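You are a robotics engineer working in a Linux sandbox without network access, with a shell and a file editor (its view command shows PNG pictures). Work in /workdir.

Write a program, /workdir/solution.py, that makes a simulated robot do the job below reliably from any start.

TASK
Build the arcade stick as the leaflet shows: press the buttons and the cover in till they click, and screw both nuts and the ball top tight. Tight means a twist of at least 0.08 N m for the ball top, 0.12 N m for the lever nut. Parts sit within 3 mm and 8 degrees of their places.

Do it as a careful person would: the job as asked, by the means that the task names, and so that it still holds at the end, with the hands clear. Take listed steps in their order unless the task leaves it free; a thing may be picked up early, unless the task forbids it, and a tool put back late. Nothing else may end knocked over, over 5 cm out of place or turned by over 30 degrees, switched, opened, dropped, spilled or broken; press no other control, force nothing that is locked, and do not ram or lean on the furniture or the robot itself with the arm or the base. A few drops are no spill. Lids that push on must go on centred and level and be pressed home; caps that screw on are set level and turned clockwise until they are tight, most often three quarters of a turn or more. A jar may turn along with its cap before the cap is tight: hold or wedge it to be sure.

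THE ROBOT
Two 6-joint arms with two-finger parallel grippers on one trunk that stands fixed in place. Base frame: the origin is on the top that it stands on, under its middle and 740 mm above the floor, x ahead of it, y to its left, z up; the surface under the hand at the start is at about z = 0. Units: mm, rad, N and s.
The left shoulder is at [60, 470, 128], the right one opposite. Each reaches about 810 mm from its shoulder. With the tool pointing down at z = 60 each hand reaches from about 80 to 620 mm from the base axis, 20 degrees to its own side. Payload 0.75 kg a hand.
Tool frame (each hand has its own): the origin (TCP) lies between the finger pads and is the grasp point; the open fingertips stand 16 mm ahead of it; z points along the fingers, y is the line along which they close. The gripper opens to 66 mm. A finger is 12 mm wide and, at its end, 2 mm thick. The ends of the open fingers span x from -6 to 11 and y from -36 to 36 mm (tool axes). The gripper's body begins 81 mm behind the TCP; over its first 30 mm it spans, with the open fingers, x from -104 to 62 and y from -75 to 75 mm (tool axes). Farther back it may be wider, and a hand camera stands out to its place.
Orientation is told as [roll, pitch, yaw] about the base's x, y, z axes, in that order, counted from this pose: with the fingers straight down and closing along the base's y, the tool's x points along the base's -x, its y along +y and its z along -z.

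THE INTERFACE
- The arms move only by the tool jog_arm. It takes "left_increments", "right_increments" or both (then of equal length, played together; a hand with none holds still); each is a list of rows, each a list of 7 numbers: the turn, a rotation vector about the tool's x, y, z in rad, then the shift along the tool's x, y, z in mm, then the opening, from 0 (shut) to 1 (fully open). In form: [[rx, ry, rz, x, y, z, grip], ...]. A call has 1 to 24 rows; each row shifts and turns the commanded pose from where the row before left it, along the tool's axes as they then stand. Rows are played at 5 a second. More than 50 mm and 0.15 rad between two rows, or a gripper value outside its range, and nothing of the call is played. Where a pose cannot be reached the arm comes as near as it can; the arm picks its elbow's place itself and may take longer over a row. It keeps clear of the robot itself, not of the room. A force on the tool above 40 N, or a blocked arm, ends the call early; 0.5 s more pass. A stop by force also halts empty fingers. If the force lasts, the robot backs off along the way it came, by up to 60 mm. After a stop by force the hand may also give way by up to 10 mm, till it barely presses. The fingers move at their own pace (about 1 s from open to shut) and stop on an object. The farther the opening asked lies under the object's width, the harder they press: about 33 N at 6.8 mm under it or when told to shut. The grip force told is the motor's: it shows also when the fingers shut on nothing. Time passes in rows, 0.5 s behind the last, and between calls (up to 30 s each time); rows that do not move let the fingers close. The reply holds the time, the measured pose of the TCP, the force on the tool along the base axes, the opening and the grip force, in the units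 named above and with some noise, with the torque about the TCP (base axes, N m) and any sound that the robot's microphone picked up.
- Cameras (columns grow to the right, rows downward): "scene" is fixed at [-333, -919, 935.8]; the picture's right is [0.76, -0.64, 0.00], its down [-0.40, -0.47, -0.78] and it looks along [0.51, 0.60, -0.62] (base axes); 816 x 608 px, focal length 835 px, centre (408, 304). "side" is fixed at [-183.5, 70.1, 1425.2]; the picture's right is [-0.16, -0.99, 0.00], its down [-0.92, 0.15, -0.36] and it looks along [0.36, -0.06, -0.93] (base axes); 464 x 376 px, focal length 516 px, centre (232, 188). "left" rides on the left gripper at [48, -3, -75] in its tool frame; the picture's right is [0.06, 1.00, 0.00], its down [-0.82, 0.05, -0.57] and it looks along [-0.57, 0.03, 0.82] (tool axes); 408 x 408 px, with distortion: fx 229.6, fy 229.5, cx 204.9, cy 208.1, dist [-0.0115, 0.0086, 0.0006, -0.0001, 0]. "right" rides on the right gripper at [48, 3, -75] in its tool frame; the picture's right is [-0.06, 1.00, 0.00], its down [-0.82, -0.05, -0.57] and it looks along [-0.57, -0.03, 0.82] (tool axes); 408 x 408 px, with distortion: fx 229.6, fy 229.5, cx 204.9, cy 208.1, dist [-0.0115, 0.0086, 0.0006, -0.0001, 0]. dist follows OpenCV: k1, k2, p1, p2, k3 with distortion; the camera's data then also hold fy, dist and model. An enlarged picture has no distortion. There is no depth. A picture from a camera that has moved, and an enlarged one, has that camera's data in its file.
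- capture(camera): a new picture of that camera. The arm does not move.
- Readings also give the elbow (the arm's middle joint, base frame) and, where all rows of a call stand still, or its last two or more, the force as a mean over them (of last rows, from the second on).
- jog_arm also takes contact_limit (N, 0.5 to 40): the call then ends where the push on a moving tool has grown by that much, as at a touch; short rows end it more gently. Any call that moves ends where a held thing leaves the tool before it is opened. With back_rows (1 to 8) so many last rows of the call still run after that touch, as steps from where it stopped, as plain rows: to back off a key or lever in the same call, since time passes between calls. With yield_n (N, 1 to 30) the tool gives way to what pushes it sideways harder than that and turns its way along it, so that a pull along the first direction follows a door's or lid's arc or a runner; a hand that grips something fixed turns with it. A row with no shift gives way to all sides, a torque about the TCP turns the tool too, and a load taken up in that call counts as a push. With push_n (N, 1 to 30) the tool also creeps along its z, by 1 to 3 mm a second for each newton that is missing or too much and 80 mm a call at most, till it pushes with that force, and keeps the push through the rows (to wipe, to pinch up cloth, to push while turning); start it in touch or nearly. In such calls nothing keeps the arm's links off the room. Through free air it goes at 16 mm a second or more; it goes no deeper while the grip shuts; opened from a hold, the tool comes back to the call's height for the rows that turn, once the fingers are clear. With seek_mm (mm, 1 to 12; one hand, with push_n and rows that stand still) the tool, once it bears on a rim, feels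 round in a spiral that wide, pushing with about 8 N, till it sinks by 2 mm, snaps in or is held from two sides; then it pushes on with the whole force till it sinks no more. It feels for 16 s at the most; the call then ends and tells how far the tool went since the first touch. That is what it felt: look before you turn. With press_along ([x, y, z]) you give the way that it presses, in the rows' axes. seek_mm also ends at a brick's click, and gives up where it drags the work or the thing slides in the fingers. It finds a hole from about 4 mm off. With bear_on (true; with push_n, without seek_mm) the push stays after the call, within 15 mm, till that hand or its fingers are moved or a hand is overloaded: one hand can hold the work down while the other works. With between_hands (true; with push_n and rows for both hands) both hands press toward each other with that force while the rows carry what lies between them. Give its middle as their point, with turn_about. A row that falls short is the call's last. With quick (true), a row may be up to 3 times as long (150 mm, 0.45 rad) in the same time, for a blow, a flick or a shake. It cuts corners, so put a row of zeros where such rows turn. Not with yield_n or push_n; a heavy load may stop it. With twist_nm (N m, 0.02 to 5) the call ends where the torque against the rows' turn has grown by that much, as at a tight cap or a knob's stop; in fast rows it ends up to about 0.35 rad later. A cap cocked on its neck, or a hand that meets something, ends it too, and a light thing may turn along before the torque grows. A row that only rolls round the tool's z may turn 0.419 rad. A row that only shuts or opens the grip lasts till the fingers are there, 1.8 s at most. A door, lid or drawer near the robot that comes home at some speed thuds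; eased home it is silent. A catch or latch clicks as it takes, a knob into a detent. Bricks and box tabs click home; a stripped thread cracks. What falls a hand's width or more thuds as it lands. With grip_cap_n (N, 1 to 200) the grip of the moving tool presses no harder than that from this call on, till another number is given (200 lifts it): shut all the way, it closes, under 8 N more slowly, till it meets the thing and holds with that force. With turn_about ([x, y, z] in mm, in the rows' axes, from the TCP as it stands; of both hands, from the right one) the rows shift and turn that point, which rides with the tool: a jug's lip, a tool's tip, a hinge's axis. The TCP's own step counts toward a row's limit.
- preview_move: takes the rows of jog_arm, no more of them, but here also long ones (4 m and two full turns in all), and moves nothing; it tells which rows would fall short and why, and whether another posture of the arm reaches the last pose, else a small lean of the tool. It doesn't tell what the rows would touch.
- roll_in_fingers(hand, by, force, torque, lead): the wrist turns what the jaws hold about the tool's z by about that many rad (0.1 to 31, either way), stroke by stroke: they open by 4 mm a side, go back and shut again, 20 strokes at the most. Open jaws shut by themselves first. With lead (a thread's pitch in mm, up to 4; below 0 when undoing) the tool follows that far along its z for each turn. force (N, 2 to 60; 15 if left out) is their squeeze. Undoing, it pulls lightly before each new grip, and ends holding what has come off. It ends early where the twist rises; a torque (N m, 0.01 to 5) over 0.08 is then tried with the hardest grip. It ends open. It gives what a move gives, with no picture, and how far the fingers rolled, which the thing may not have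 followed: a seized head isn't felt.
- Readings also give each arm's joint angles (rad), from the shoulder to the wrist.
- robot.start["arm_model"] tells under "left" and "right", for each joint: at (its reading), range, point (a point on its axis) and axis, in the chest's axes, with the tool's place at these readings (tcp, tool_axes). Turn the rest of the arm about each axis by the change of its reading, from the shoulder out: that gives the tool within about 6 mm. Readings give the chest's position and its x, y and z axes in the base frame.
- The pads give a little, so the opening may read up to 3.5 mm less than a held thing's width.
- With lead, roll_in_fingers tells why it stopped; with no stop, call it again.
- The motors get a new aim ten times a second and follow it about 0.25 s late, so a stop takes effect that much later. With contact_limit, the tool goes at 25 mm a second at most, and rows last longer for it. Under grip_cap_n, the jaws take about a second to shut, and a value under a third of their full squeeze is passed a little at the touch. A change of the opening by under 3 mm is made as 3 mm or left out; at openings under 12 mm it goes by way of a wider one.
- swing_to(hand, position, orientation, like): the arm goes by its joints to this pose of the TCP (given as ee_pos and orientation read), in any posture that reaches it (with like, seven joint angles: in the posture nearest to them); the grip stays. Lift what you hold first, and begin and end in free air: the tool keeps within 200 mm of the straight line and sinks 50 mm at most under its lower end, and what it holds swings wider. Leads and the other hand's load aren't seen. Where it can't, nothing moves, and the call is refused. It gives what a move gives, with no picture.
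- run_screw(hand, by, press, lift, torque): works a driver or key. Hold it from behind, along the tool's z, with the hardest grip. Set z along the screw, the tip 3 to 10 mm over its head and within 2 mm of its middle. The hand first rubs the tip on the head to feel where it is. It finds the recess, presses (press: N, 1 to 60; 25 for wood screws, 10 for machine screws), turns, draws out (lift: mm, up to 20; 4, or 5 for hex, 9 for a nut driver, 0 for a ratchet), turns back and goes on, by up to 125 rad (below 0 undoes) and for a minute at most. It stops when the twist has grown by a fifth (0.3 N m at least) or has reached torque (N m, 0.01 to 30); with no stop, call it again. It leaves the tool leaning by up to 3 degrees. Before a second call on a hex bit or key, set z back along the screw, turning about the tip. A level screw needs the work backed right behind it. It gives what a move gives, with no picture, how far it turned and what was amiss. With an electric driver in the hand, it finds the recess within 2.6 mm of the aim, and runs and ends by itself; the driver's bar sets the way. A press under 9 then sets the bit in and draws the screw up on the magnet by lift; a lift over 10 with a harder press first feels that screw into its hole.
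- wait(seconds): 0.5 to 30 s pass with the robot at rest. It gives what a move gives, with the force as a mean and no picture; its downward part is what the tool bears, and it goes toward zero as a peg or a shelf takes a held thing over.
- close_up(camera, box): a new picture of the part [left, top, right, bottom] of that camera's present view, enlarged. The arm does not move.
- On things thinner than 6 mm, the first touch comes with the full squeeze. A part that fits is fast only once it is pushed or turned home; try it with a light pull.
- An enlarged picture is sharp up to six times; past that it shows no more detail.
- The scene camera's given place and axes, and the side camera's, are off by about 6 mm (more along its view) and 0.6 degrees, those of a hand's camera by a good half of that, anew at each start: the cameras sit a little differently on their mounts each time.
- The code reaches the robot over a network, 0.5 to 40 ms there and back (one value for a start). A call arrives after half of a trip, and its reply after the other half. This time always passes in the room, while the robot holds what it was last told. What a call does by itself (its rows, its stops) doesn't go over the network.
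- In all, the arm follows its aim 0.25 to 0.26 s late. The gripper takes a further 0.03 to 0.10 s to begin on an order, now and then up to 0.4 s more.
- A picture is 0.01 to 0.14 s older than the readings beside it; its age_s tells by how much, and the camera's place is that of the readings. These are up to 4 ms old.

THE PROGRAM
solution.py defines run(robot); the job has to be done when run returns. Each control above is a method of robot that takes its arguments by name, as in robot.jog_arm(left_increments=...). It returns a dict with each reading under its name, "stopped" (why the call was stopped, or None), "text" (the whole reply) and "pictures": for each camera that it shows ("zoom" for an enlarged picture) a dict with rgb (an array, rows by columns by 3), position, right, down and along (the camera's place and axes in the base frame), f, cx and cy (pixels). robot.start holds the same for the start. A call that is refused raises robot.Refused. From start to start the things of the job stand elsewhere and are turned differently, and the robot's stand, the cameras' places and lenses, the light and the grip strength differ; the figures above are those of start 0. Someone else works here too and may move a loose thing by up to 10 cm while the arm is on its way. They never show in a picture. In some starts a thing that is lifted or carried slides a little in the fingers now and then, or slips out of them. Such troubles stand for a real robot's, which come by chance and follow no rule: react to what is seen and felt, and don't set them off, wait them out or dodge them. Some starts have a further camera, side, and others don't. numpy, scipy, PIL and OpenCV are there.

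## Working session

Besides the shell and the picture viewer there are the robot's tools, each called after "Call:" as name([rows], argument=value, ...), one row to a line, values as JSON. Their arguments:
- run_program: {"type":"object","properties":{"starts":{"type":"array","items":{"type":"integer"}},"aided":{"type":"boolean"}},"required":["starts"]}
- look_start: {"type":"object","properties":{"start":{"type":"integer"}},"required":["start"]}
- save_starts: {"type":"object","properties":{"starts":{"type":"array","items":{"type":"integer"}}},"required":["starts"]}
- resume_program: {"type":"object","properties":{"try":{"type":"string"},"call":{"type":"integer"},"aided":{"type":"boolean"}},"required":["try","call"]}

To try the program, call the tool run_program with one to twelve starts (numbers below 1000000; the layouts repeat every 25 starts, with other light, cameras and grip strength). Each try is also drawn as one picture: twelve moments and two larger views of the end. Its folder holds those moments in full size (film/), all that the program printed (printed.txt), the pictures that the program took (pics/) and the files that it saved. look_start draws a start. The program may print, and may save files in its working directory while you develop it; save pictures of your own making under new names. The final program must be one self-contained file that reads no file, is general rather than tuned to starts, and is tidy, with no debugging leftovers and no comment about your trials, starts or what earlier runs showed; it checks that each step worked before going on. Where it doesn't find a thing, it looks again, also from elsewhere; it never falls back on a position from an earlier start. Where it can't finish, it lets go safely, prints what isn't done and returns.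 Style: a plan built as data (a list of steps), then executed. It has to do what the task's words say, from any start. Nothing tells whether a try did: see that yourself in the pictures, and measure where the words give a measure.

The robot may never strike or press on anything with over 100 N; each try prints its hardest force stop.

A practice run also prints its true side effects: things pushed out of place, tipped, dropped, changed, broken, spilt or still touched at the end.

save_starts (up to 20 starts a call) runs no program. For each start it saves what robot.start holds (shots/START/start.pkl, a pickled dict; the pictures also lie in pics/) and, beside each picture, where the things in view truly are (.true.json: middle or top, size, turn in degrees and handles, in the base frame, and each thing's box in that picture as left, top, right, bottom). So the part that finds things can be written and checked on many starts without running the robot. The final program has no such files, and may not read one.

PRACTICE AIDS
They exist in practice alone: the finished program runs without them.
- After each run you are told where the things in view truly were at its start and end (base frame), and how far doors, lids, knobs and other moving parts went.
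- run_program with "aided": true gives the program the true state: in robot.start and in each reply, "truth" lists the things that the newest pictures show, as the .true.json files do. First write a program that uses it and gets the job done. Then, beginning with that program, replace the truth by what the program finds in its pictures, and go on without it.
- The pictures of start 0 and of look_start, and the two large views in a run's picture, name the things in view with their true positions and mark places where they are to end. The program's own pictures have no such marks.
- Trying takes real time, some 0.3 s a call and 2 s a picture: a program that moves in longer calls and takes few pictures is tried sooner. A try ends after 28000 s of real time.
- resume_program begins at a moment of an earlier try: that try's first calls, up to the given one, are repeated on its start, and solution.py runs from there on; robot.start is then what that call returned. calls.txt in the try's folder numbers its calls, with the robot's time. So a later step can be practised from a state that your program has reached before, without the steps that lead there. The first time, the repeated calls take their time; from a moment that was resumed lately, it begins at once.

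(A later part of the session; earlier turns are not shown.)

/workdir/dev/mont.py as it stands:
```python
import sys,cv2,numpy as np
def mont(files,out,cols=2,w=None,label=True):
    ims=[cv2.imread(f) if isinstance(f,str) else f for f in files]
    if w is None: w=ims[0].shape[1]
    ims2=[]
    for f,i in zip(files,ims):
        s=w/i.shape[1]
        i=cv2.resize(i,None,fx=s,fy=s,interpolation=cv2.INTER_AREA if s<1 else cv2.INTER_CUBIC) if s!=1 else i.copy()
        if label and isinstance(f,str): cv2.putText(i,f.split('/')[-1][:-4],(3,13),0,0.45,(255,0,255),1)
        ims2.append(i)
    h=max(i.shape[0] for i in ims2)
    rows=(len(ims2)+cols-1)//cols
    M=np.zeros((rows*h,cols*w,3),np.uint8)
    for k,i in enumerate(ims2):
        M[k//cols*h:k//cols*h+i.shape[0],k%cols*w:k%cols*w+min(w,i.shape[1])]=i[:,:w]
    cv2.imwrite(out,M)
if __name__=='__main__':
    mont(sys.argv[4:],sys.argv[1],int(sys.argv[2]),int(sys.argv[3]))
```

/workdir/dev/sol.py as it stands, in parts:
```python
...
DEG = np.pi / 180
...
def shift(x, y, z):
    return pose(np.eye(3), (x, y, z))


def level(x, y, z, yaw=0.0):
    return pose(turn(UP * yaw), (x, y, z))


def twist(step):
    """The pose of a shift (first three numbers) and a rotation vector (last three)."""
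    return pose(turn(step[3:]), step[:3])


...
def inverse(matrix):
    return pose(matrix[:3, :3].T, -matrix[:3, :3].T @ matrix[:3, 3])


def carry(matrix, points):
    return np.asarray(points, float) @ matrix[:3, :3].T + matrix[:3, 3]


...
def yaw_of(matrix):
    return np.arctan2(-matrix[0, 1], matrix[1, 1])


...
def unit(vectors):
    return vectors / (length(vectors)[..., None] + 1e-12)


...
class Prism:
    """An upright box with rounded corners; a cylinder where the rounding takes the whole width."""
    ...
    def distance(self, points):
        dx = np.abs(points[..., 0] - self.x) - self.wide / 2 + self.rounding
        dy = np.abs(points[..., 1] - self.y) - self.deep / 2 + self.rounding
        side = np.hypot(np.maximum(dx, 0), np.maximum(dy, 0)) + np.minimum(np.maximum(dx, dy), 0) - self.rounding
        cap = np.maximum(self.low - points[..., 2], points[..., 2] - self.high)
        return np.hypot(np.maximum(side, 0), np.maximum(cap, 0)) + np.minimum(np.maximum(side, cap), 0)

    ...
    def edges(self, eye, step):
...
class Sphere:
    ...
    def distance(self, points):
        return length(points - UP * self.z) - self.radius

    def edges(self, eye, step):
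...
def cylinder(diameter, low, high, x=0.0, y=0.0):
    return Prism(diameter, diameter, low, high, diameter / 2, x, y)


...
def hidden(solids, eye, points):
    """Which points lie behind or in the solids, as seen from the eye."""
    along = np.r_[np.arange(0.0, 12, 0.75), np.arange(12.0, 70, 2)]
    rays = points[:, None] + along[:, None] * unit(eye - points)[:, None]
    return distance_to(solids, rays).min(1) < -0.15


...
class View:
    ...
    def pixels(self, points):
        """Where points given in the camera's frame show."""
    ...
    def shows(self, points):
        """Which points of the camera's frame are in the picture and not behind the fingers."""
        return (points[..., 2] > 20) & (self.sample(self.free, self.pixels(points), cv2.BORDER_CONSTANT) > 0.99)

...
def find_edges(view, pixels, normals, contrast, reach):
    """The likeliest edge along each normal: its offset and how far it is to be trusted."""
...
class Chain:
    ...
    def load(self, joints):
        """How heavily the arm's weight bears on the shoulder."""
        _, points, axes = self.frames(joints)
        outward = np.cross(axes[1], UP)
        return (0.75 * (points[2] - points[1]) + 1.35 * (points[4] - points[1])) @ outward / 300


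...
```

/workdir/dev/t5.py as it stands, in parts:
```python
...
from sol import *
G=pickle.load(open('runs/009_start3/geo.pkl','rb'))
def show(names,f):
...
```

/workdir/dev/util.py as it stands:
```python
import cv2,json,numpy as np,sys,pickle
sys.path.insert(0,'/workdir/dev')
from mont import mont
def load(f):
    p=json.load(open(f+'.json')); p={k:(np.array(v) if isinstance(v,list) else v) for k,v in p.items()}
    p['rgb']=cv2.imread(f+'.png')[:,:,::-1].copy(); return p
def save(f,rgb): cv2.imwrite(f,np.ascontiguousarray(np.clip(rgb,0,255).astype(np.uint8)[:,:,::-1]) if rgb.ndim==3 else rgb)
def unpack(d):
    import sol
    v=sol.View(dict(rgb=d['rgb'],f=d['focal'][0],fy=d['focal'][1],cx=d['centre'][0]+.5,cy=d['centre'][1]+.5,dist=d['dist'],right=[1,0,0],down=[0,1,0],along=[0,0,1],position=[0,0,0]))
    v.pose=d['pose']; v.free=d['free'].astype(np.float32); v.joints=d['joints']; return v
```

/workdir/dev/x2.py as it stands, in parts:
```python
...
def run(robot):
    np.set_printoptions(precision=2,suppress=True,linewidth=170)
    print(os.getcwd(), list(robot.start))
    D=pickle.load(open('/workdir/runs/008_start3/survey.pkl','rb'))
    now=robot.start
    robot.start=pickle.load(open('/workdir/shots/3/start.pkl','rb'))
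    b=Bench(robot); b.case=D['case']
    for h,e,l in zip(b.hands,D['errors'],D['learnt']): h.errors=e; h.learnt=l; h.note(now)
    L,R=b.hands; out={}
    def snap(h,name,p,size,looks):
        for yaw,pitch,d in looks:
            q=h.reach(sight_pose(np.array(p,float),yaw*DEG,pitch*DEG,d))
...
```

View /workdir/v/a.png

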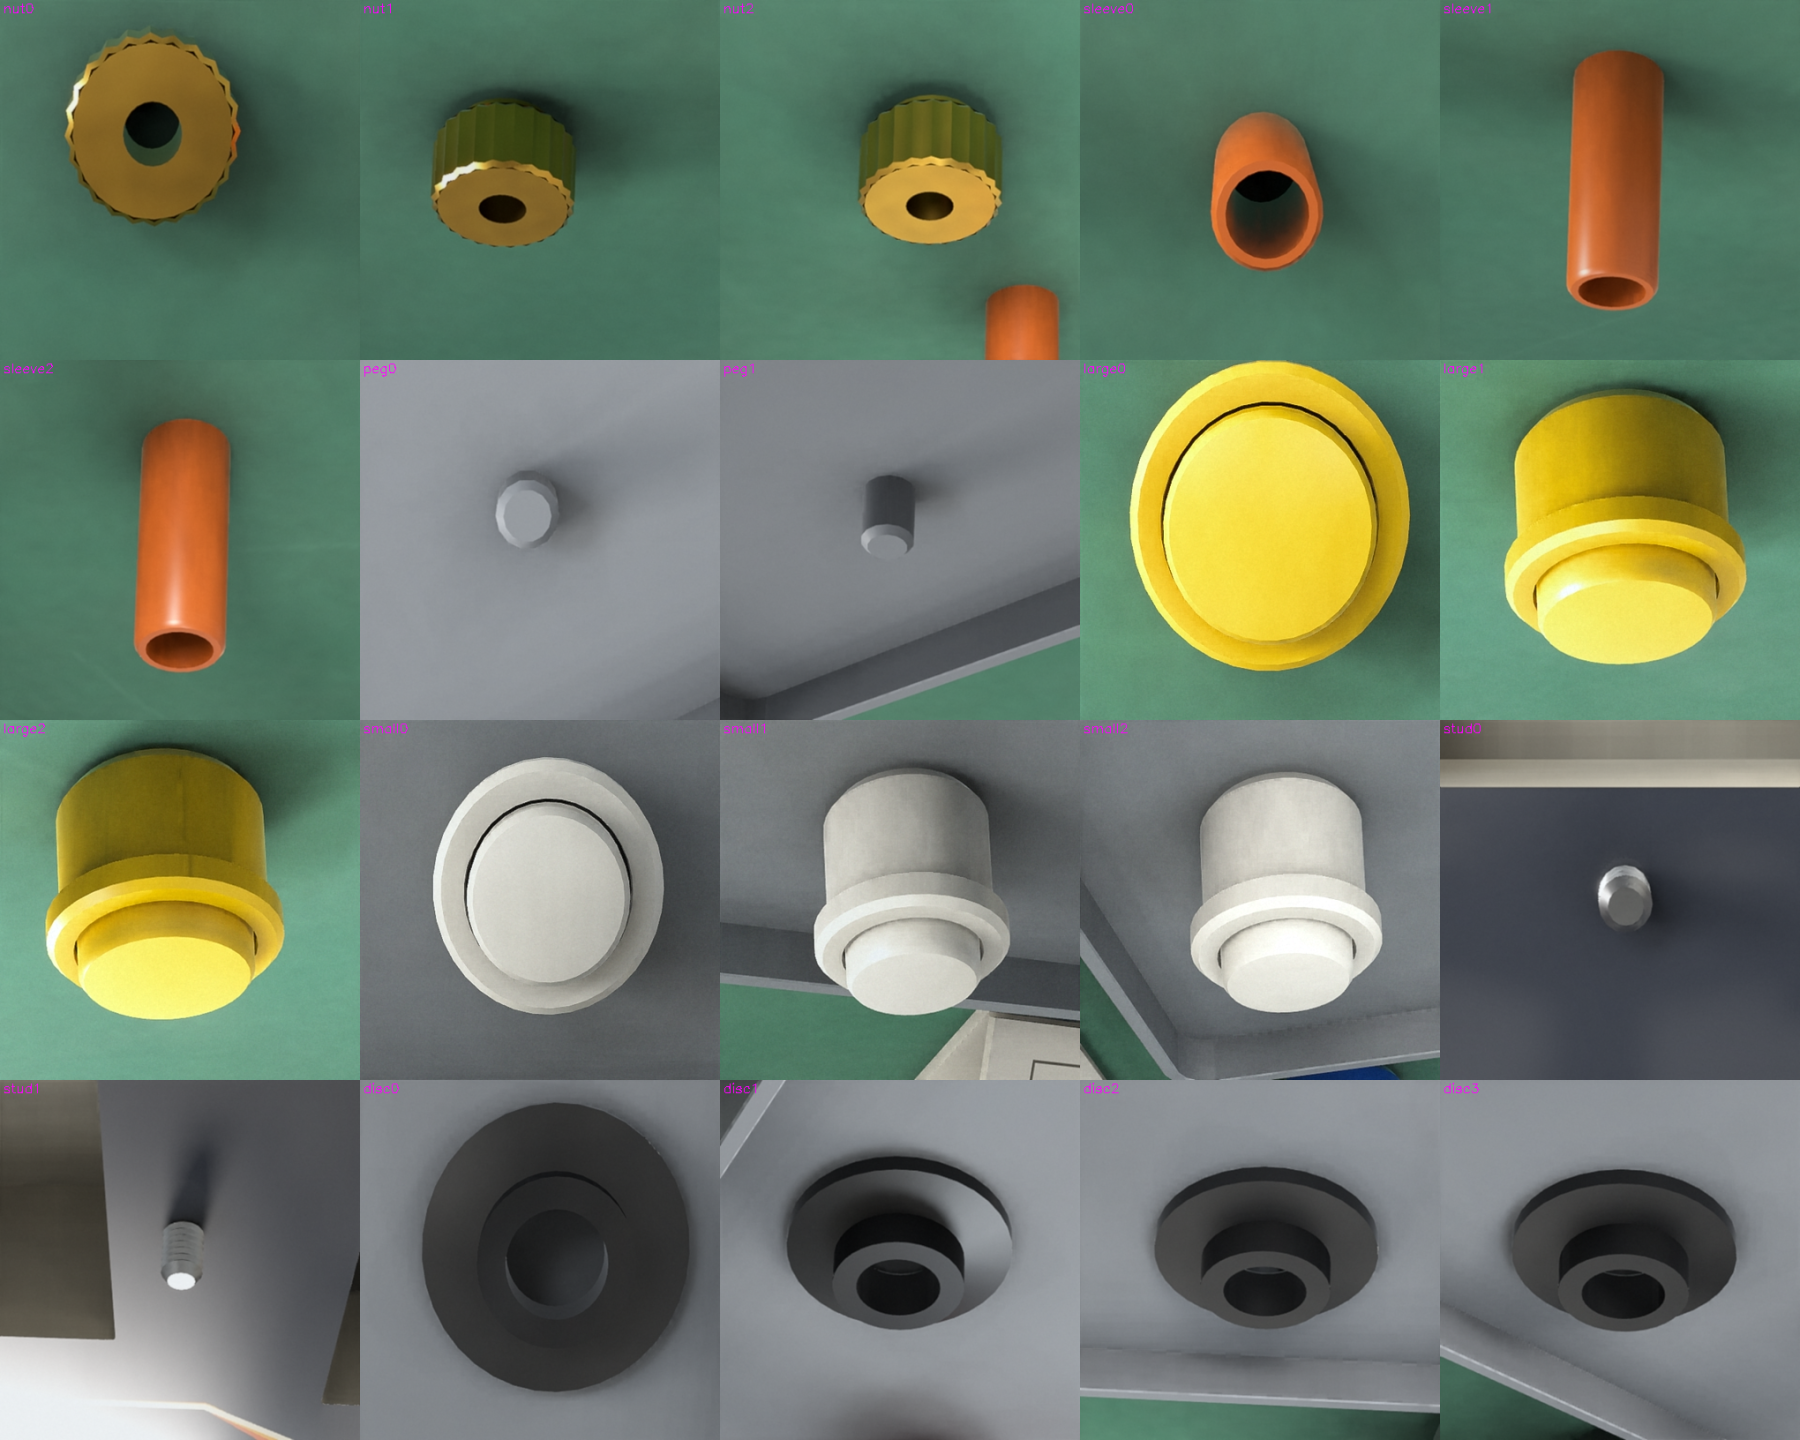

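View /workdir/v/b.png

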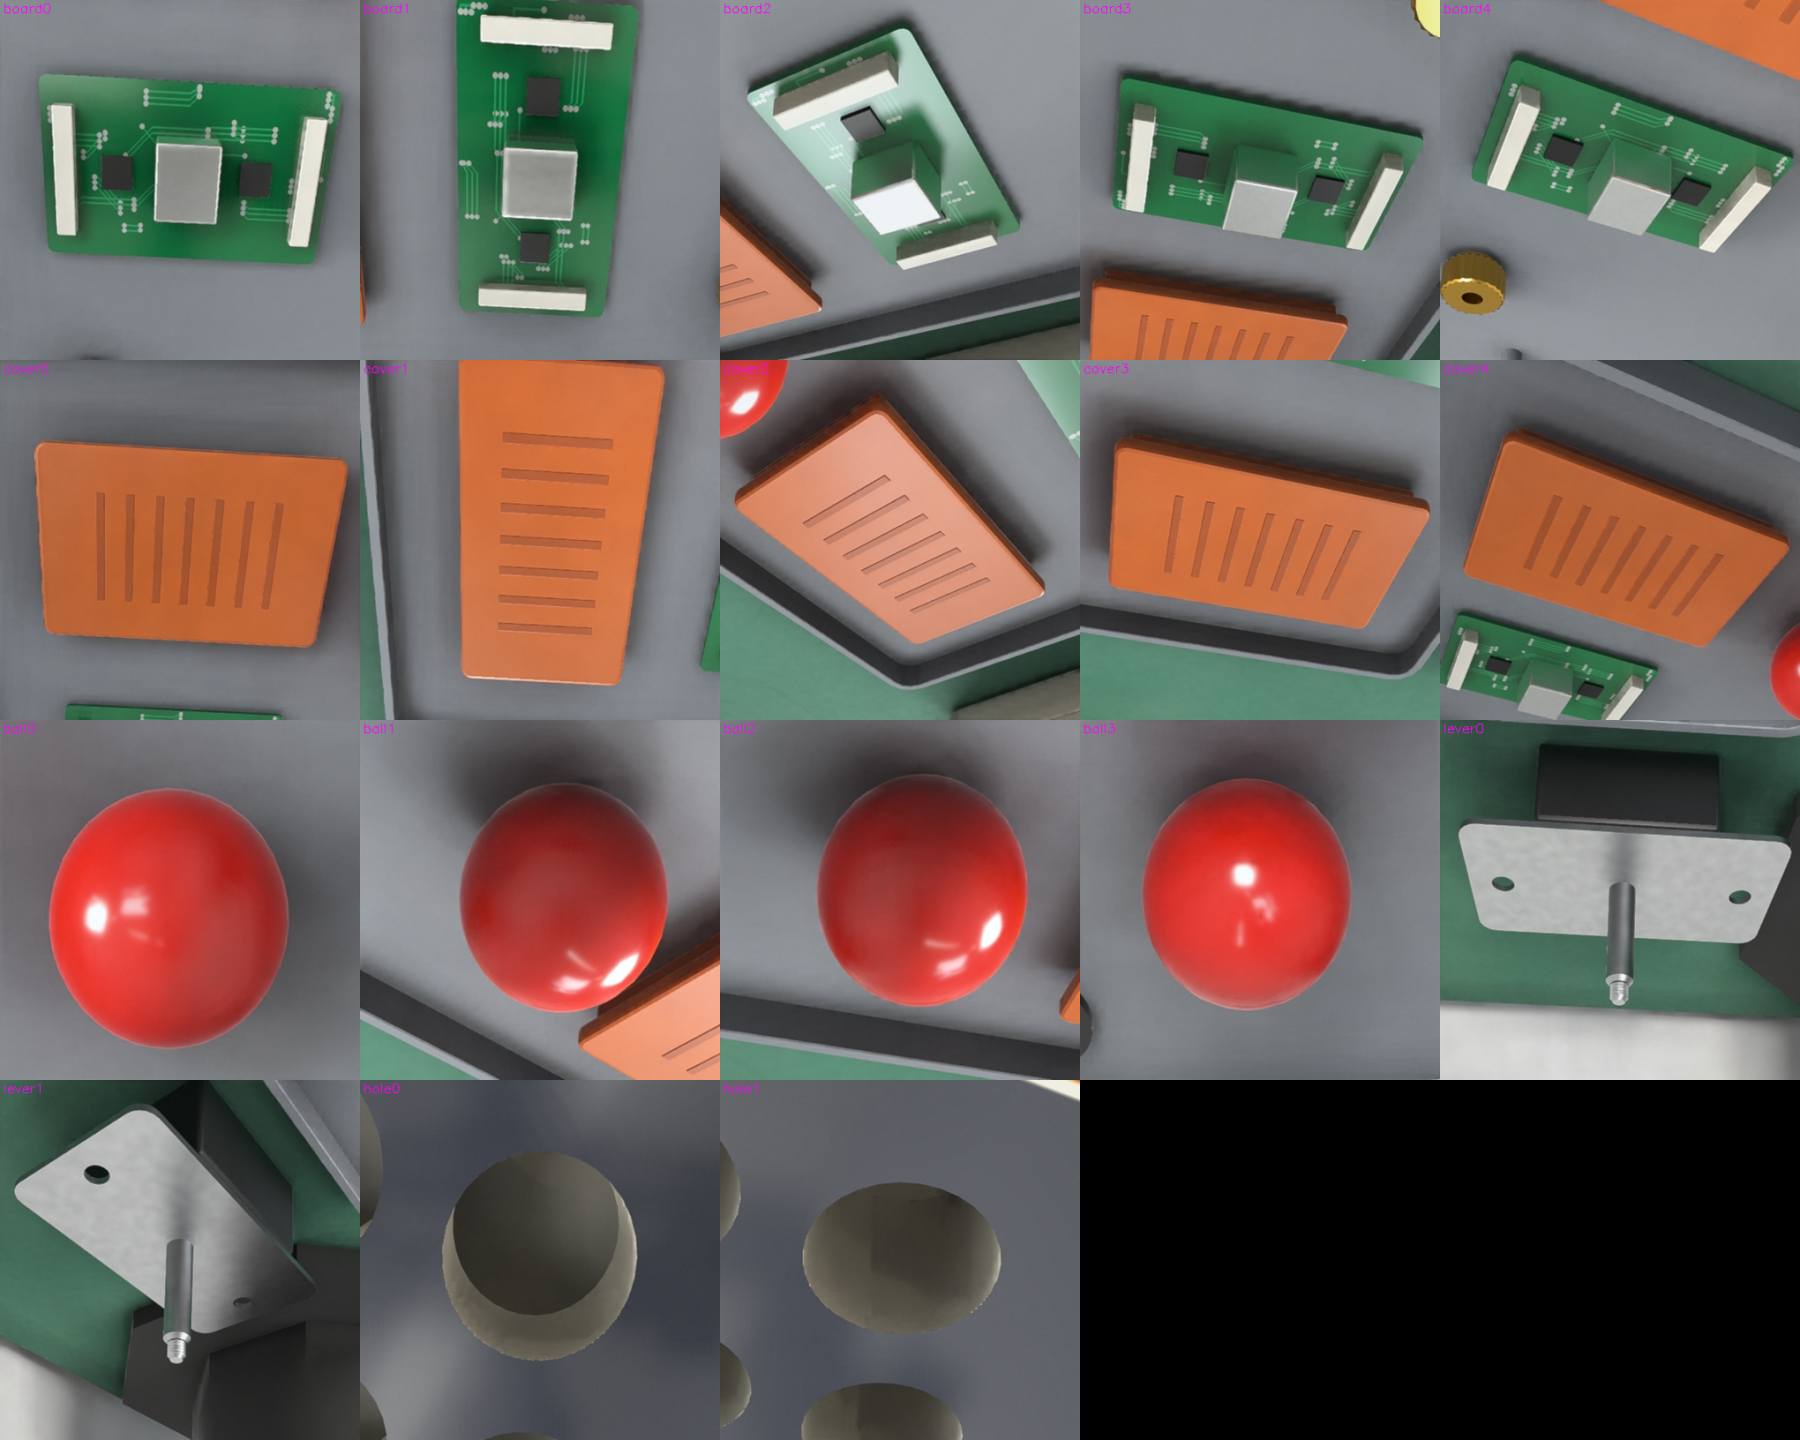

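View /workdir/v/c.png

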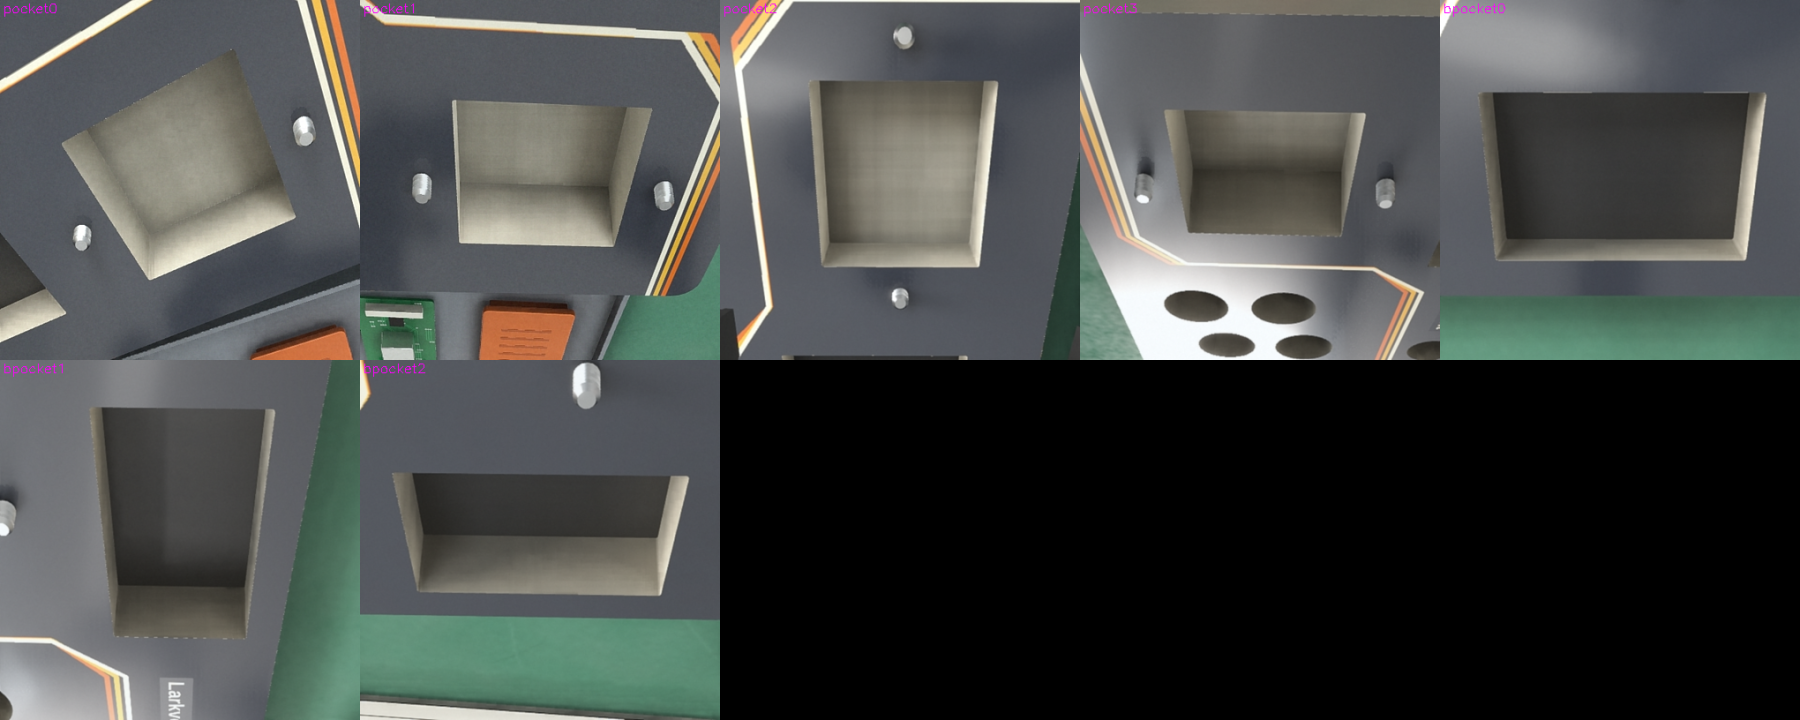

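```bash
cd /workdir && grep -h -A12 '"lever unit"' shots/3/pics/*scene.true.json | tr -d ' \n' | cut -c1-400; echo; cat > dev/g1.py <<'EOF'
from util import *
from sol import *
from scipy.spatial import cKDTree
np.set_printoptions(precision=2,suppress=True,linewidth=170)
G=pickle.load(open('runs/009_start3/geo.pkl','rb'))
D=pickle.load(open('runs/008_start3/survey.pkl','rb')); C=D['case']
def ring(d,z,x=0,y=0): return cylinder(d,z,z,x,y)
def cp(p): return (*carry(C,p),yaw_of(C)/DEG)
M={
'nut':((522,352,0,0),dict(d=19,h=10,hole=6),lambda d,h,hole:([cylinder(d,0,h)],[ring(hole,h)])),
'sleeve':((521,398,0,0),dict(d=12,h=32,hole=9),lambda d,h,hole:([cylinder(d,0,h)],[ring(hole,h)])),
'peg':((405,233,4,0),dict(d=8,h=11),lambda d,h:([cylinder(d,0,h)],[])),
'large':((506,-398,0,0),dict(b=29.5,z0=1.5,f=33,z1=18,z2=21.5,p=24,h=26),lambda b,z0,f,z1,z2,p,h:([cylinder(b,z0,z1),cylinder(f,z1,z2),cylinder(p,z2+.5,h)],[])),
'small':((415,-276,4,0),dict(b=23.5,z0=1.5,f=27,z1=18,z2=21.5,p=18,h=26),lambda b,z0,f,z1,z2,p,h:([cylinder(b,z0,z1),cylinder(f,z1,z2),cylinder(p,z2+.5,h)],[])),
'disc':((288,358,4,0),dict(d=35,t=2,b=20,h=9,hole=13),lambda d,t,b,h,hole:([cylinder(d,0,t),cylinder(b,t,h)],[ring(hole,h)])),
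'ball':((225,313,4,0),dict(r=17.5,z=16),lambda r,z:([Sphere(r,z)],[])),
'board':((290,232,4,-90),dict(a=74,b=42,t=1.6,c=16,d=16,h=14,e=5,f=30,g=7,x=31),lambda a,b,t,c,d,h,e,f,g,x:([Prism(a,b,0,t,2),Prism(c,d,t,h,.5),Prism(e,f,t,g,.1,x),Prism(e,f,t,g,.1,-x)],[])),
'cover':((215,232,4,-90),dict(a=82,b=50,z=6,h=9,c=75,d=43),lambda a,b,z,h,c,d:([Prism(a,b,z,h,3),Prism(c,d,0,z,1)],[])),
'lever':((217,442,0,-90),dict(a=56,z=28,b=56,c=102,t=30,s=9,u=62,v=6,h=69,hole=7,y=40),lambda a,z,b,c,t,s,u,v,h,hole,y:([Prism(a,a,0,z,1),Prism(b,c,z,t,5),cylinder(s,t,u),cylinder(v,u,h)],[ring(hole,t,0,y),ring(hole,t,0,-y)])),
'stud':(cp((-92,14,0)),dict(d=6,h=10),lambda d,h:([cylinder(d,0,h)],[])),
'pocket':(cp((-92,-26,0)),dict(a=58,b=58,z=30),lambda a,b,z:([],[Prism(a,b,0,0,.01),Prism(a,b,-z,-z,.01)])),
'bpocket':(cp((-82,62,0)),dict(a=76,b=44,z=24),lambda a,b,z:([],[Prism(a,b,0,0,.01),Prism(a,b,-z,-z,.01)])),
'hole':(cp((-6,-17,0)),dict(a=30.4,z=24),lambda a,z:([],[ring(a,0),ring(a,-z)])),
}
def rows_of(model,seen,step,vis):
    solids,marks=model; eye=inverse(seen)[:3,3]
    r=np.vstack([s.edges(eye,step) for s in solids+marks])
    if vis and solids: r=r[~hidden(solids,eye,r[:,:3])]
    if vis and not solids:
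        p=r[:,:3]; q=p+(eye-p)*(-p[:,2:]/(eye[2]-p[:,2:])); q[:,2]=0; r=r[(marks[0].distance(q)<.01)|(p[:,2]>-.1)]
    return r
def proj(v,seen,r):
    px=v.pixels(carry(seen,r[:,:3])); a=unit(v.pixels(carry(seen,r[:,:3]+.1*r[:,3:6]))-px); return px,np.c_[-a[:,1],a[:,0]]
ims=[]
for name in sys.argv[1:]:
    p0,par,fn=M[name]; V=[unpack(d) for d in G[name]]; n=len(par); x0=np.r_[list(par.values()),0,0,0,np.zeros(3*len(V))]; x=x0.copy()
    sig=np.r_[[3]*n,4,4,2,[.5]*(3*len(V))]
    def seen(x,i): return inverse(V[i].pose)@shift(*x[n+3+3*i:n+6+3*i])@level(p0[0]+x[n],p0[1]+x[n+1],p0[2],(p0[3]+x[n+2])*DEG)
    for it,mm in enumerate((3,3,2,1.5,1,.7,.5,.4,.3)):
        obs=[]
        for i,v in enumerate(V):
            S=seen(x,i); k=v.focal[0]/S[2,3]; r=rows_of(fn(*x[:n]),S,4/k,1); r=r[v.shows(carry(S,r[:,:3]))]; px,nn=proj(v,S,r)
            off,tr=find_edges(v,px,nn,np.zeros((len(r),3)),mm*k); g=px+off[:,None]*nn
            obs.append((r[:,:3],g,tr,k,inverse(twist(np.zeros(6)))))
        xr=x.copy()
        def f(x):
            R=[]
            for i,v in enumerate(V):
                p,g,tr,k,_=obs[i]; S=seen(x,i); r=rows_of(fn(*x[:n]),S,.4,0); j=cKDTree(r[:,:3]).query(p)[1]; px,nn=proj(v,S,r[j])
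                e=((px-g)*nn).sum(1)/k; R.append(np.sqrt(tr)*e/np.sqrt(1+(e/(mm/2))**2)/(mm/2)/2)
            return np.r_[np.hstack(R),(x-x0)/sig*np.where(np.arange(len(x))<n,30 if it<2 else 1,1)]
        def jac(x):
            f0=f(x); return np.stack([(f(x+.03*e)-f0)/.03 for e in np.eye(len(x))],1)
        for _ in range(3): x=x-np.linalg.lstsq(jac(x),f(x),rcond=None)[0]
    print(name,{k:round(a,2) for k,a in zip(par,x)},x[n:n+3],x[n+3:])
    for i,v in list(enumerate(V))[-2:]:
        im=v.rgb[:,:,::-1].copy(); S=seen(x,i)
        for p in v.pixels(carry(S,rows_of(fn(*x[:n]),S,5*S[2,3]/v.focal[0],1)[:,:3])): cv2.circle(im,(int(p[0]+.5),int(p[1]+.5)),1,(255,0,255),-1)
        ims.append(im)
mont(ims,'v/a.png',6,300)
EOF
time python3 dev/g1.py nut sleeve peg large small disc ball board cover lever stud pocket bpocket hole
```

```text
{"time_s":0.0,"things":[{"name":"arcadestickcase","centre":[260.0,-22.0,29.0],"size":[300.0,190.0,58.0],"yaw":-87.0,"tilt":0,"foot_top_z":[0.0,58.0],"box":[250,214,478,409]},{"name":"leverunit","centre":[217.0,442.0,35.0],"size":[56.0,102.0,69.0],"yaw":-90.0,"tilt":0,"foot_top_z":[0.0,70.0],"box":[127,151,191,199]},{"name":"shaftsleeve","centre":[521.0,398.0,16.0],"size":[12.0,12.0,32.0],"yaw":-17

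nut {'d': np.float64(19.81), 'h': np.float64(9.5), 'hole': np.float64(7.2)} [-2.35  1.65  0.02] [ 0.25  0.17 -0.04  0.01 -0.29  0.35 -0.29  0.14 -0.5 ]
sleeve {'d': np.float64(13.21), 'h': np.float64(32.17), 'hole': np.float64(9.58)} [ 0.74  0.   -0.42] [-0.64 -0.21 -0.06  0.21 -1.05 -0.03  0.45  1.26  0.37]
peg {'d': np.float64(6.87), 'h': np.float64(9.65)} [-4.53  0.01  0.01] [-0.24 -0.49 -0.02  0.17  0.49 -0.07]
large {'b': np.float64(29.99), 'z0': np.float64(1.53), 'f': np.float64(31.85), 'z1': np.float64(18.74), 'z2': np.float64(20.64), 'p': np.float64(24.01), 'h': np.float64(24.91)} [-1.74  0.04  0.19] [ 1.61 -0.58  0.34 -0.28  0.11  0.23 -1.36  0.47 -0.36]
small {'b': np.float64(23.77), 'z0': np.float64(1.29), 'f': np.float64(27.85), 'z1': np.float64(16.35), 'z2': np.float64(19.44), 'p': np.float64(19.25), 'h': np.float64(24.33)} [-1.99  0.63  0.25] [-0.08 -0.16 -0.67  0.33 -0.02  0.45 -0.28  0.19 -0.12]
disc {'d': np.float64(37.74), 't': np.float64(2.38), 'b': np.float64(21.89), 'h': np.float64(8.86), 'hole': np.float64(13.9)} [0.04 1.34 0.08] [-0.54 -0.06  0.48  0.04  0.41  1.15  0.1  -0.37  0.73  0.4   0.04  1.02]
ball {'r': np.float64(17.32), 'z': np.float64(16.36)} [ 3.05 -1.26  0.12] [-0.41 -0.44 -0.4   0.17  0.7   0.3   0.24 -0.03  0.46  0.04 -0.26 -0.29]
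board {'a': np.float64(73.85), 'b': np.float64(41.92), 't': np.float64(1.49), 'c': np.float64(16.11), 'd': np.float64(17.97), 'h': np.float64(13.0), 'e': np.float64(5.11), 'f': np.float64(29.99), 'g': np.float64(6.65), 'x': np.float64(30.99)} [-1.35  1.3   0.1 ] [ 0.08 -0.21  1.05 -0.06  0.09  1.16 -0.26  0.32  1.39 -0.32  0.17  1.32  0.53 -0.34  0.89]
cover {'a': np.float64(81.05), 'b': np.float64(49.2), 'z': np.float64(5.04), 'h': np.float64(9.86), 'c': np.float64(73.32), 'd': np.float64(40.98)} [1.81 1.71 0.09] [-0.41 -0.26  0.61 -0.26  0.23  1.29  0.1   0.32  0.03  0.81  0.13  0.59 -0.22 -0.4  -0.29]
lever {'a': np.float64(55.3), 'z': np.float64(26.51), 'b': np.float64(54.66), 'c': np.float64(102.28), 't': np.float64(28.45), 's': np.float64(8.93), 'u': np.float64(61.39), 'v': np.float64(6.76), 'h': np.float64(67.34), 'hole': np.float64(7.2), 'y': np.float64(39.99)} [ 0.35  2.74 -0.13] [ 0.73  0.02  0.57 -0.73  0.02  0.4 ]
stud {'d': np.float64(6.04), 'h': np.float64(8.1)} [-0.58  0.07 -0.06] [ 0.   -0.19 -0.06 -0.01  0.19 -0.1 ]
pocket {'a': np.float64(58.11), 'b': np.float64(58.04), 'z': np.float64(29.32)} [-0.01 -0.07  0.06] [-0.02 -0.08 -0.18  0.12 -0.51  0.04 -0.19  0.32 -0.31  0.09  0.27 -0.74]
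bpocket {'a': np.float64(75.9), 'b': np.float64(44.0), 'z': np.float64(23.28)} [-0.3  -0.39 -0.02] [ 0.13  0.1  -0.08 -0.07  0.04 -0.62 -0.06 -0.15  0.52]
hole {'a': np.float64(30.21), 'z': np.float64(29.19)} [-0.62  0.21  0.09] [ 0.11 -0.18  0.3  -0.12  0.19  0.1 ]
real	1m21.335s
user	1m38.967s
sys	0m0.299s
```

View /workdir/v/a.png

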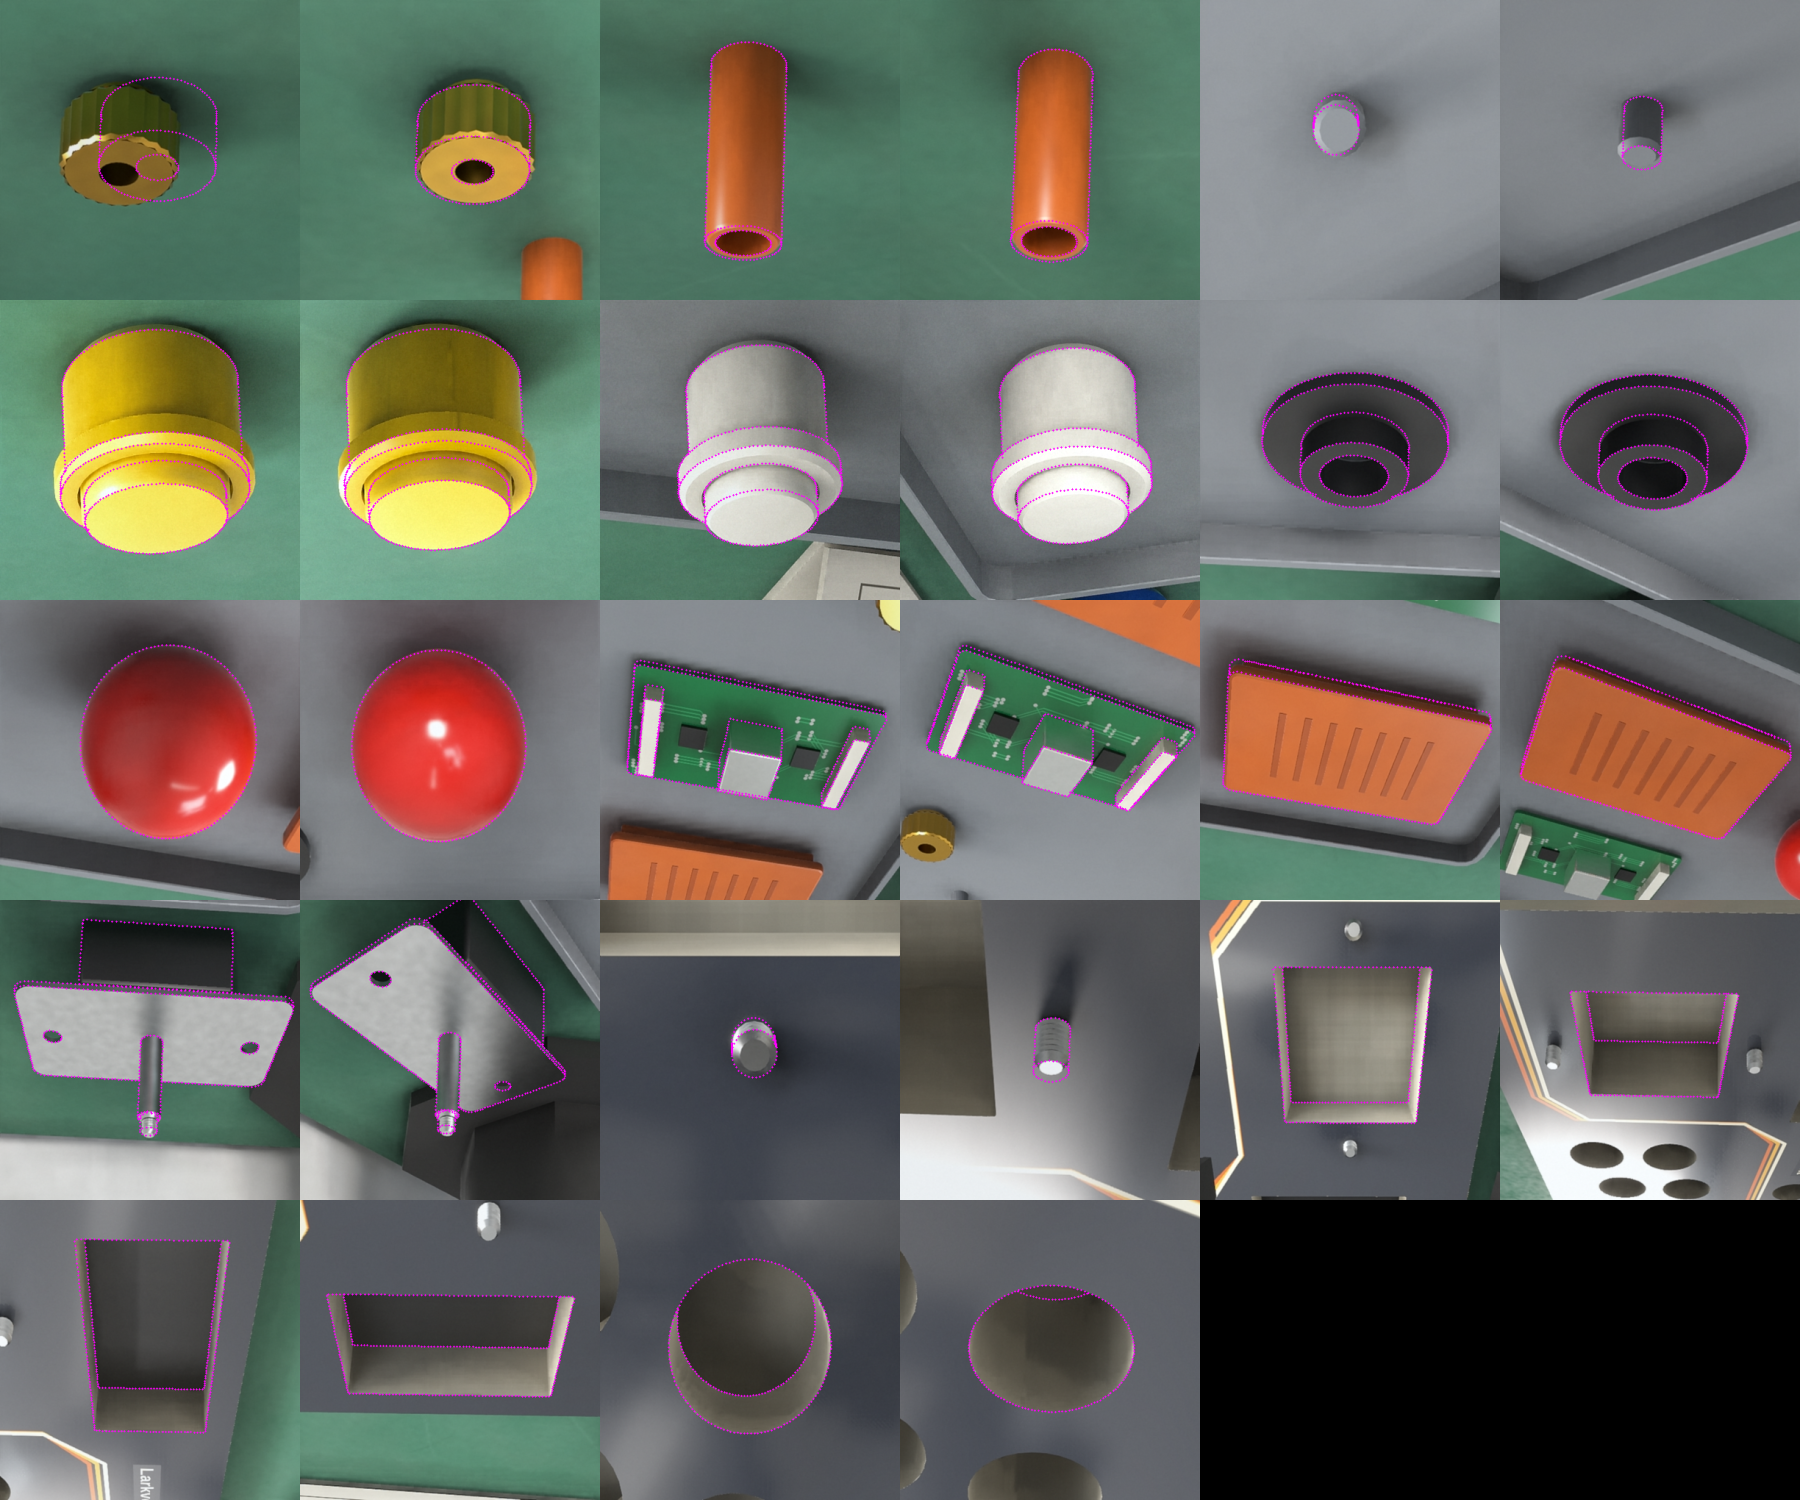

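```bash
cd /workdir && sed -i "s/'nut':((522,352,0,0),dict(d=19,h=10,hole=6)/'nut':((518.5,357,0,0),dict(d=20.5,h=10,hole=7)/; s/dict(b=29.5,z0=1.5,f=33,z1=18,z2=21.5,p=24,h=26)/dict(b=30,z0=1.5,f=34,z1=16.5,z2=19.5,p=25,h=24.5)/; s/'large':((506,-398,0,0)/'large':((504,-398,0,0)/; s/ims\[-0:\]//; s/list(enumerate(V))\[-2:\]/list(enumerate(V))[-3:]/; s/round(a,2)/round(float(a),2)/" dev/g1.py && python3 dev/g1.py nut large small cover
```

```text
nut {'d': 20.7, 'h': 8.78, 'hole': 6.32} [ 0.48 -2.74  0.06] [-0.01  0.68 -0.08 -0.14 -0.69  0.33  0.16 -0.04 -0.43]
large {'b': 29.68, 'z0': 2.25, 'f': 33.71, 'z1': 17.25, 'z2': 20.09, 'p': 25.09, 'h': 25.0} [-1.68  0.78  0.43] [ 0.19 -0.41 -0.31 -0.05 -0.63  0.59 -0.17  1.06 -0.09]
small {'b': 23.77, 'z0': 1.29, 'f': 27.85, 'z1': 16.35, 'z2': 19.44, 'p': 19.25, 'h': 24.33} [-1.99  0.63  0.25] [-0.08 -0.16 -0.67  0.33 -0.02  0.45 -0.28  0.19 -0.12]
cover {'a': 81.05, 'b': 49.2, 'z': 5.04, 'h': 9.86, 'c': 73.32, 'd': 40.98} [1.81 1.71 0.09] [-0.41 -0.26  0.61 -0.26  0.23  1.29  0.1   0.32  0.03  0.81  0.13  0.59 -0.22 -0.4  -0.29]
```

View /workdir/v/a.png

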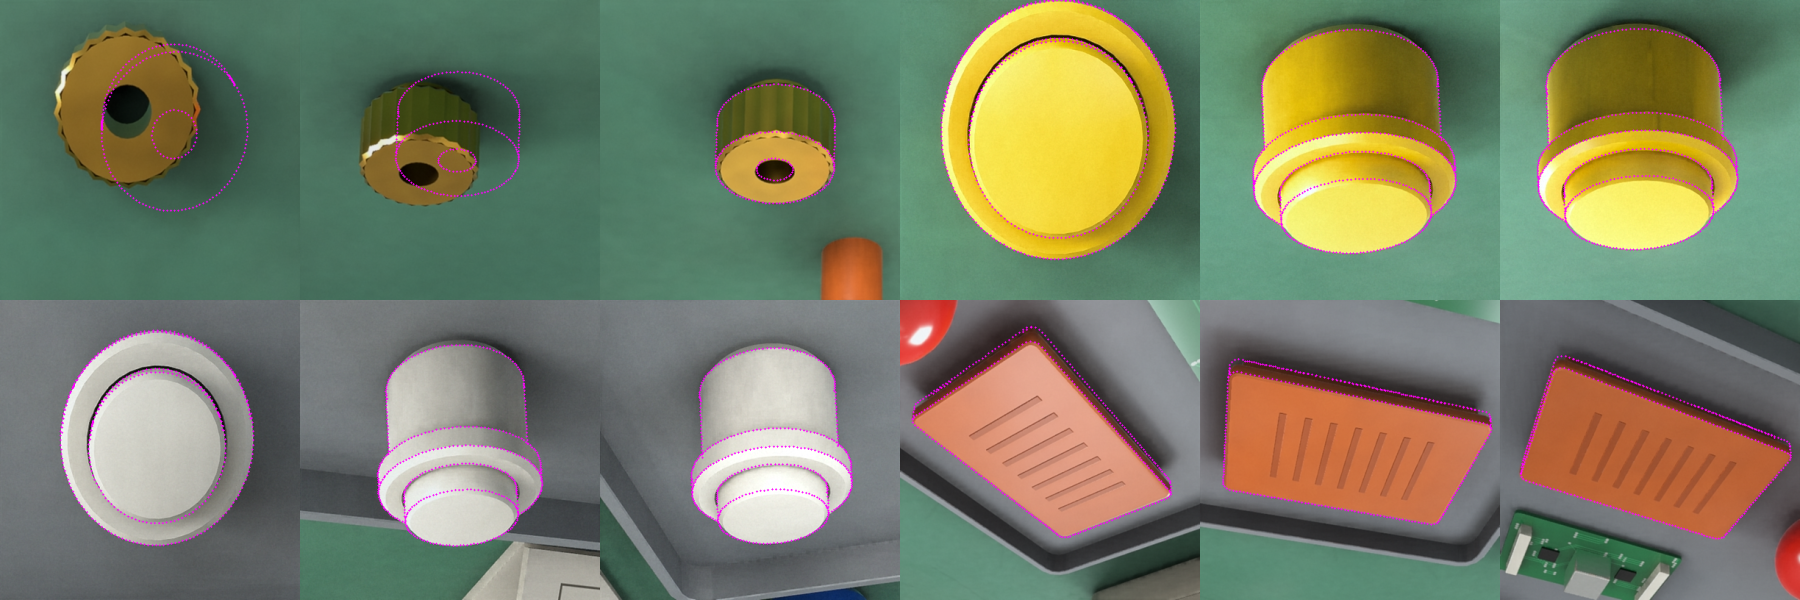

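```bash
cd /workdir && sed -i "s/'nut':((518.5,357,0,0)/'nut':((516,347.5,0,0)/" dev/g1.py && python3 dev/g1.py nut; python3 - <<'EOF'
import json,glob,collections
S=collections.defaultdict(set)
for f in glob.glob('/workdir/shots/*/pics/*.true.json'):
    for t in json.load(open(f))['things']: S[t['name']].add((tuple(t['size']),tuple(t['foot_top_z']),t['tilt']))
for k,v in S.items(): print(k,v)
EOF
```

```text
nut {'d': 19.72, 'h': 11.59, 'hole': 5.88} [0.37 0.98 0.33] [ 0.01  0.19 -0.45 -0.15 -0.53  0.32  0.14  0.36  0.6 ]
arcade stick case {((300.0, 190.0, 58.0), (0.0, 58.0), 0)}
lever unit {((56.0, 102.0, 69.0), (4.0, 74.0), 0), ((56.0, 102.0, 69.0), (0.0, 70.0), 0)}
shaft sleeve {((12.0, 12.0, 32.0), (0.0, 32.0), 0), ((12.0, 12.0, 32.0), (4.0, 36.0), 0)}
dust disc {((35.0, 35.0, 9.0), (0.0, 9.0), 0), ((35.0, 35.0, 9.0), (4.0, 13.0), 0)}
encoder board {((74.0, 42.0, 14.0), (0.0, 15.0), 0), ((74.0, 42.0, 14.0), (4.0, 19.0), 0)}
large push button {((33.0, 33.0, 26.0), (0.0, 26.0), 0), ((33.0, 33.0, 26.0), (4.0, 30.0), 0)}
small push button {((27.0, 27.0, 26.0), (0.0, 26.0), 0), ((27.0, 27.0, 26.0), (4.0, 30.0), 0)}
```

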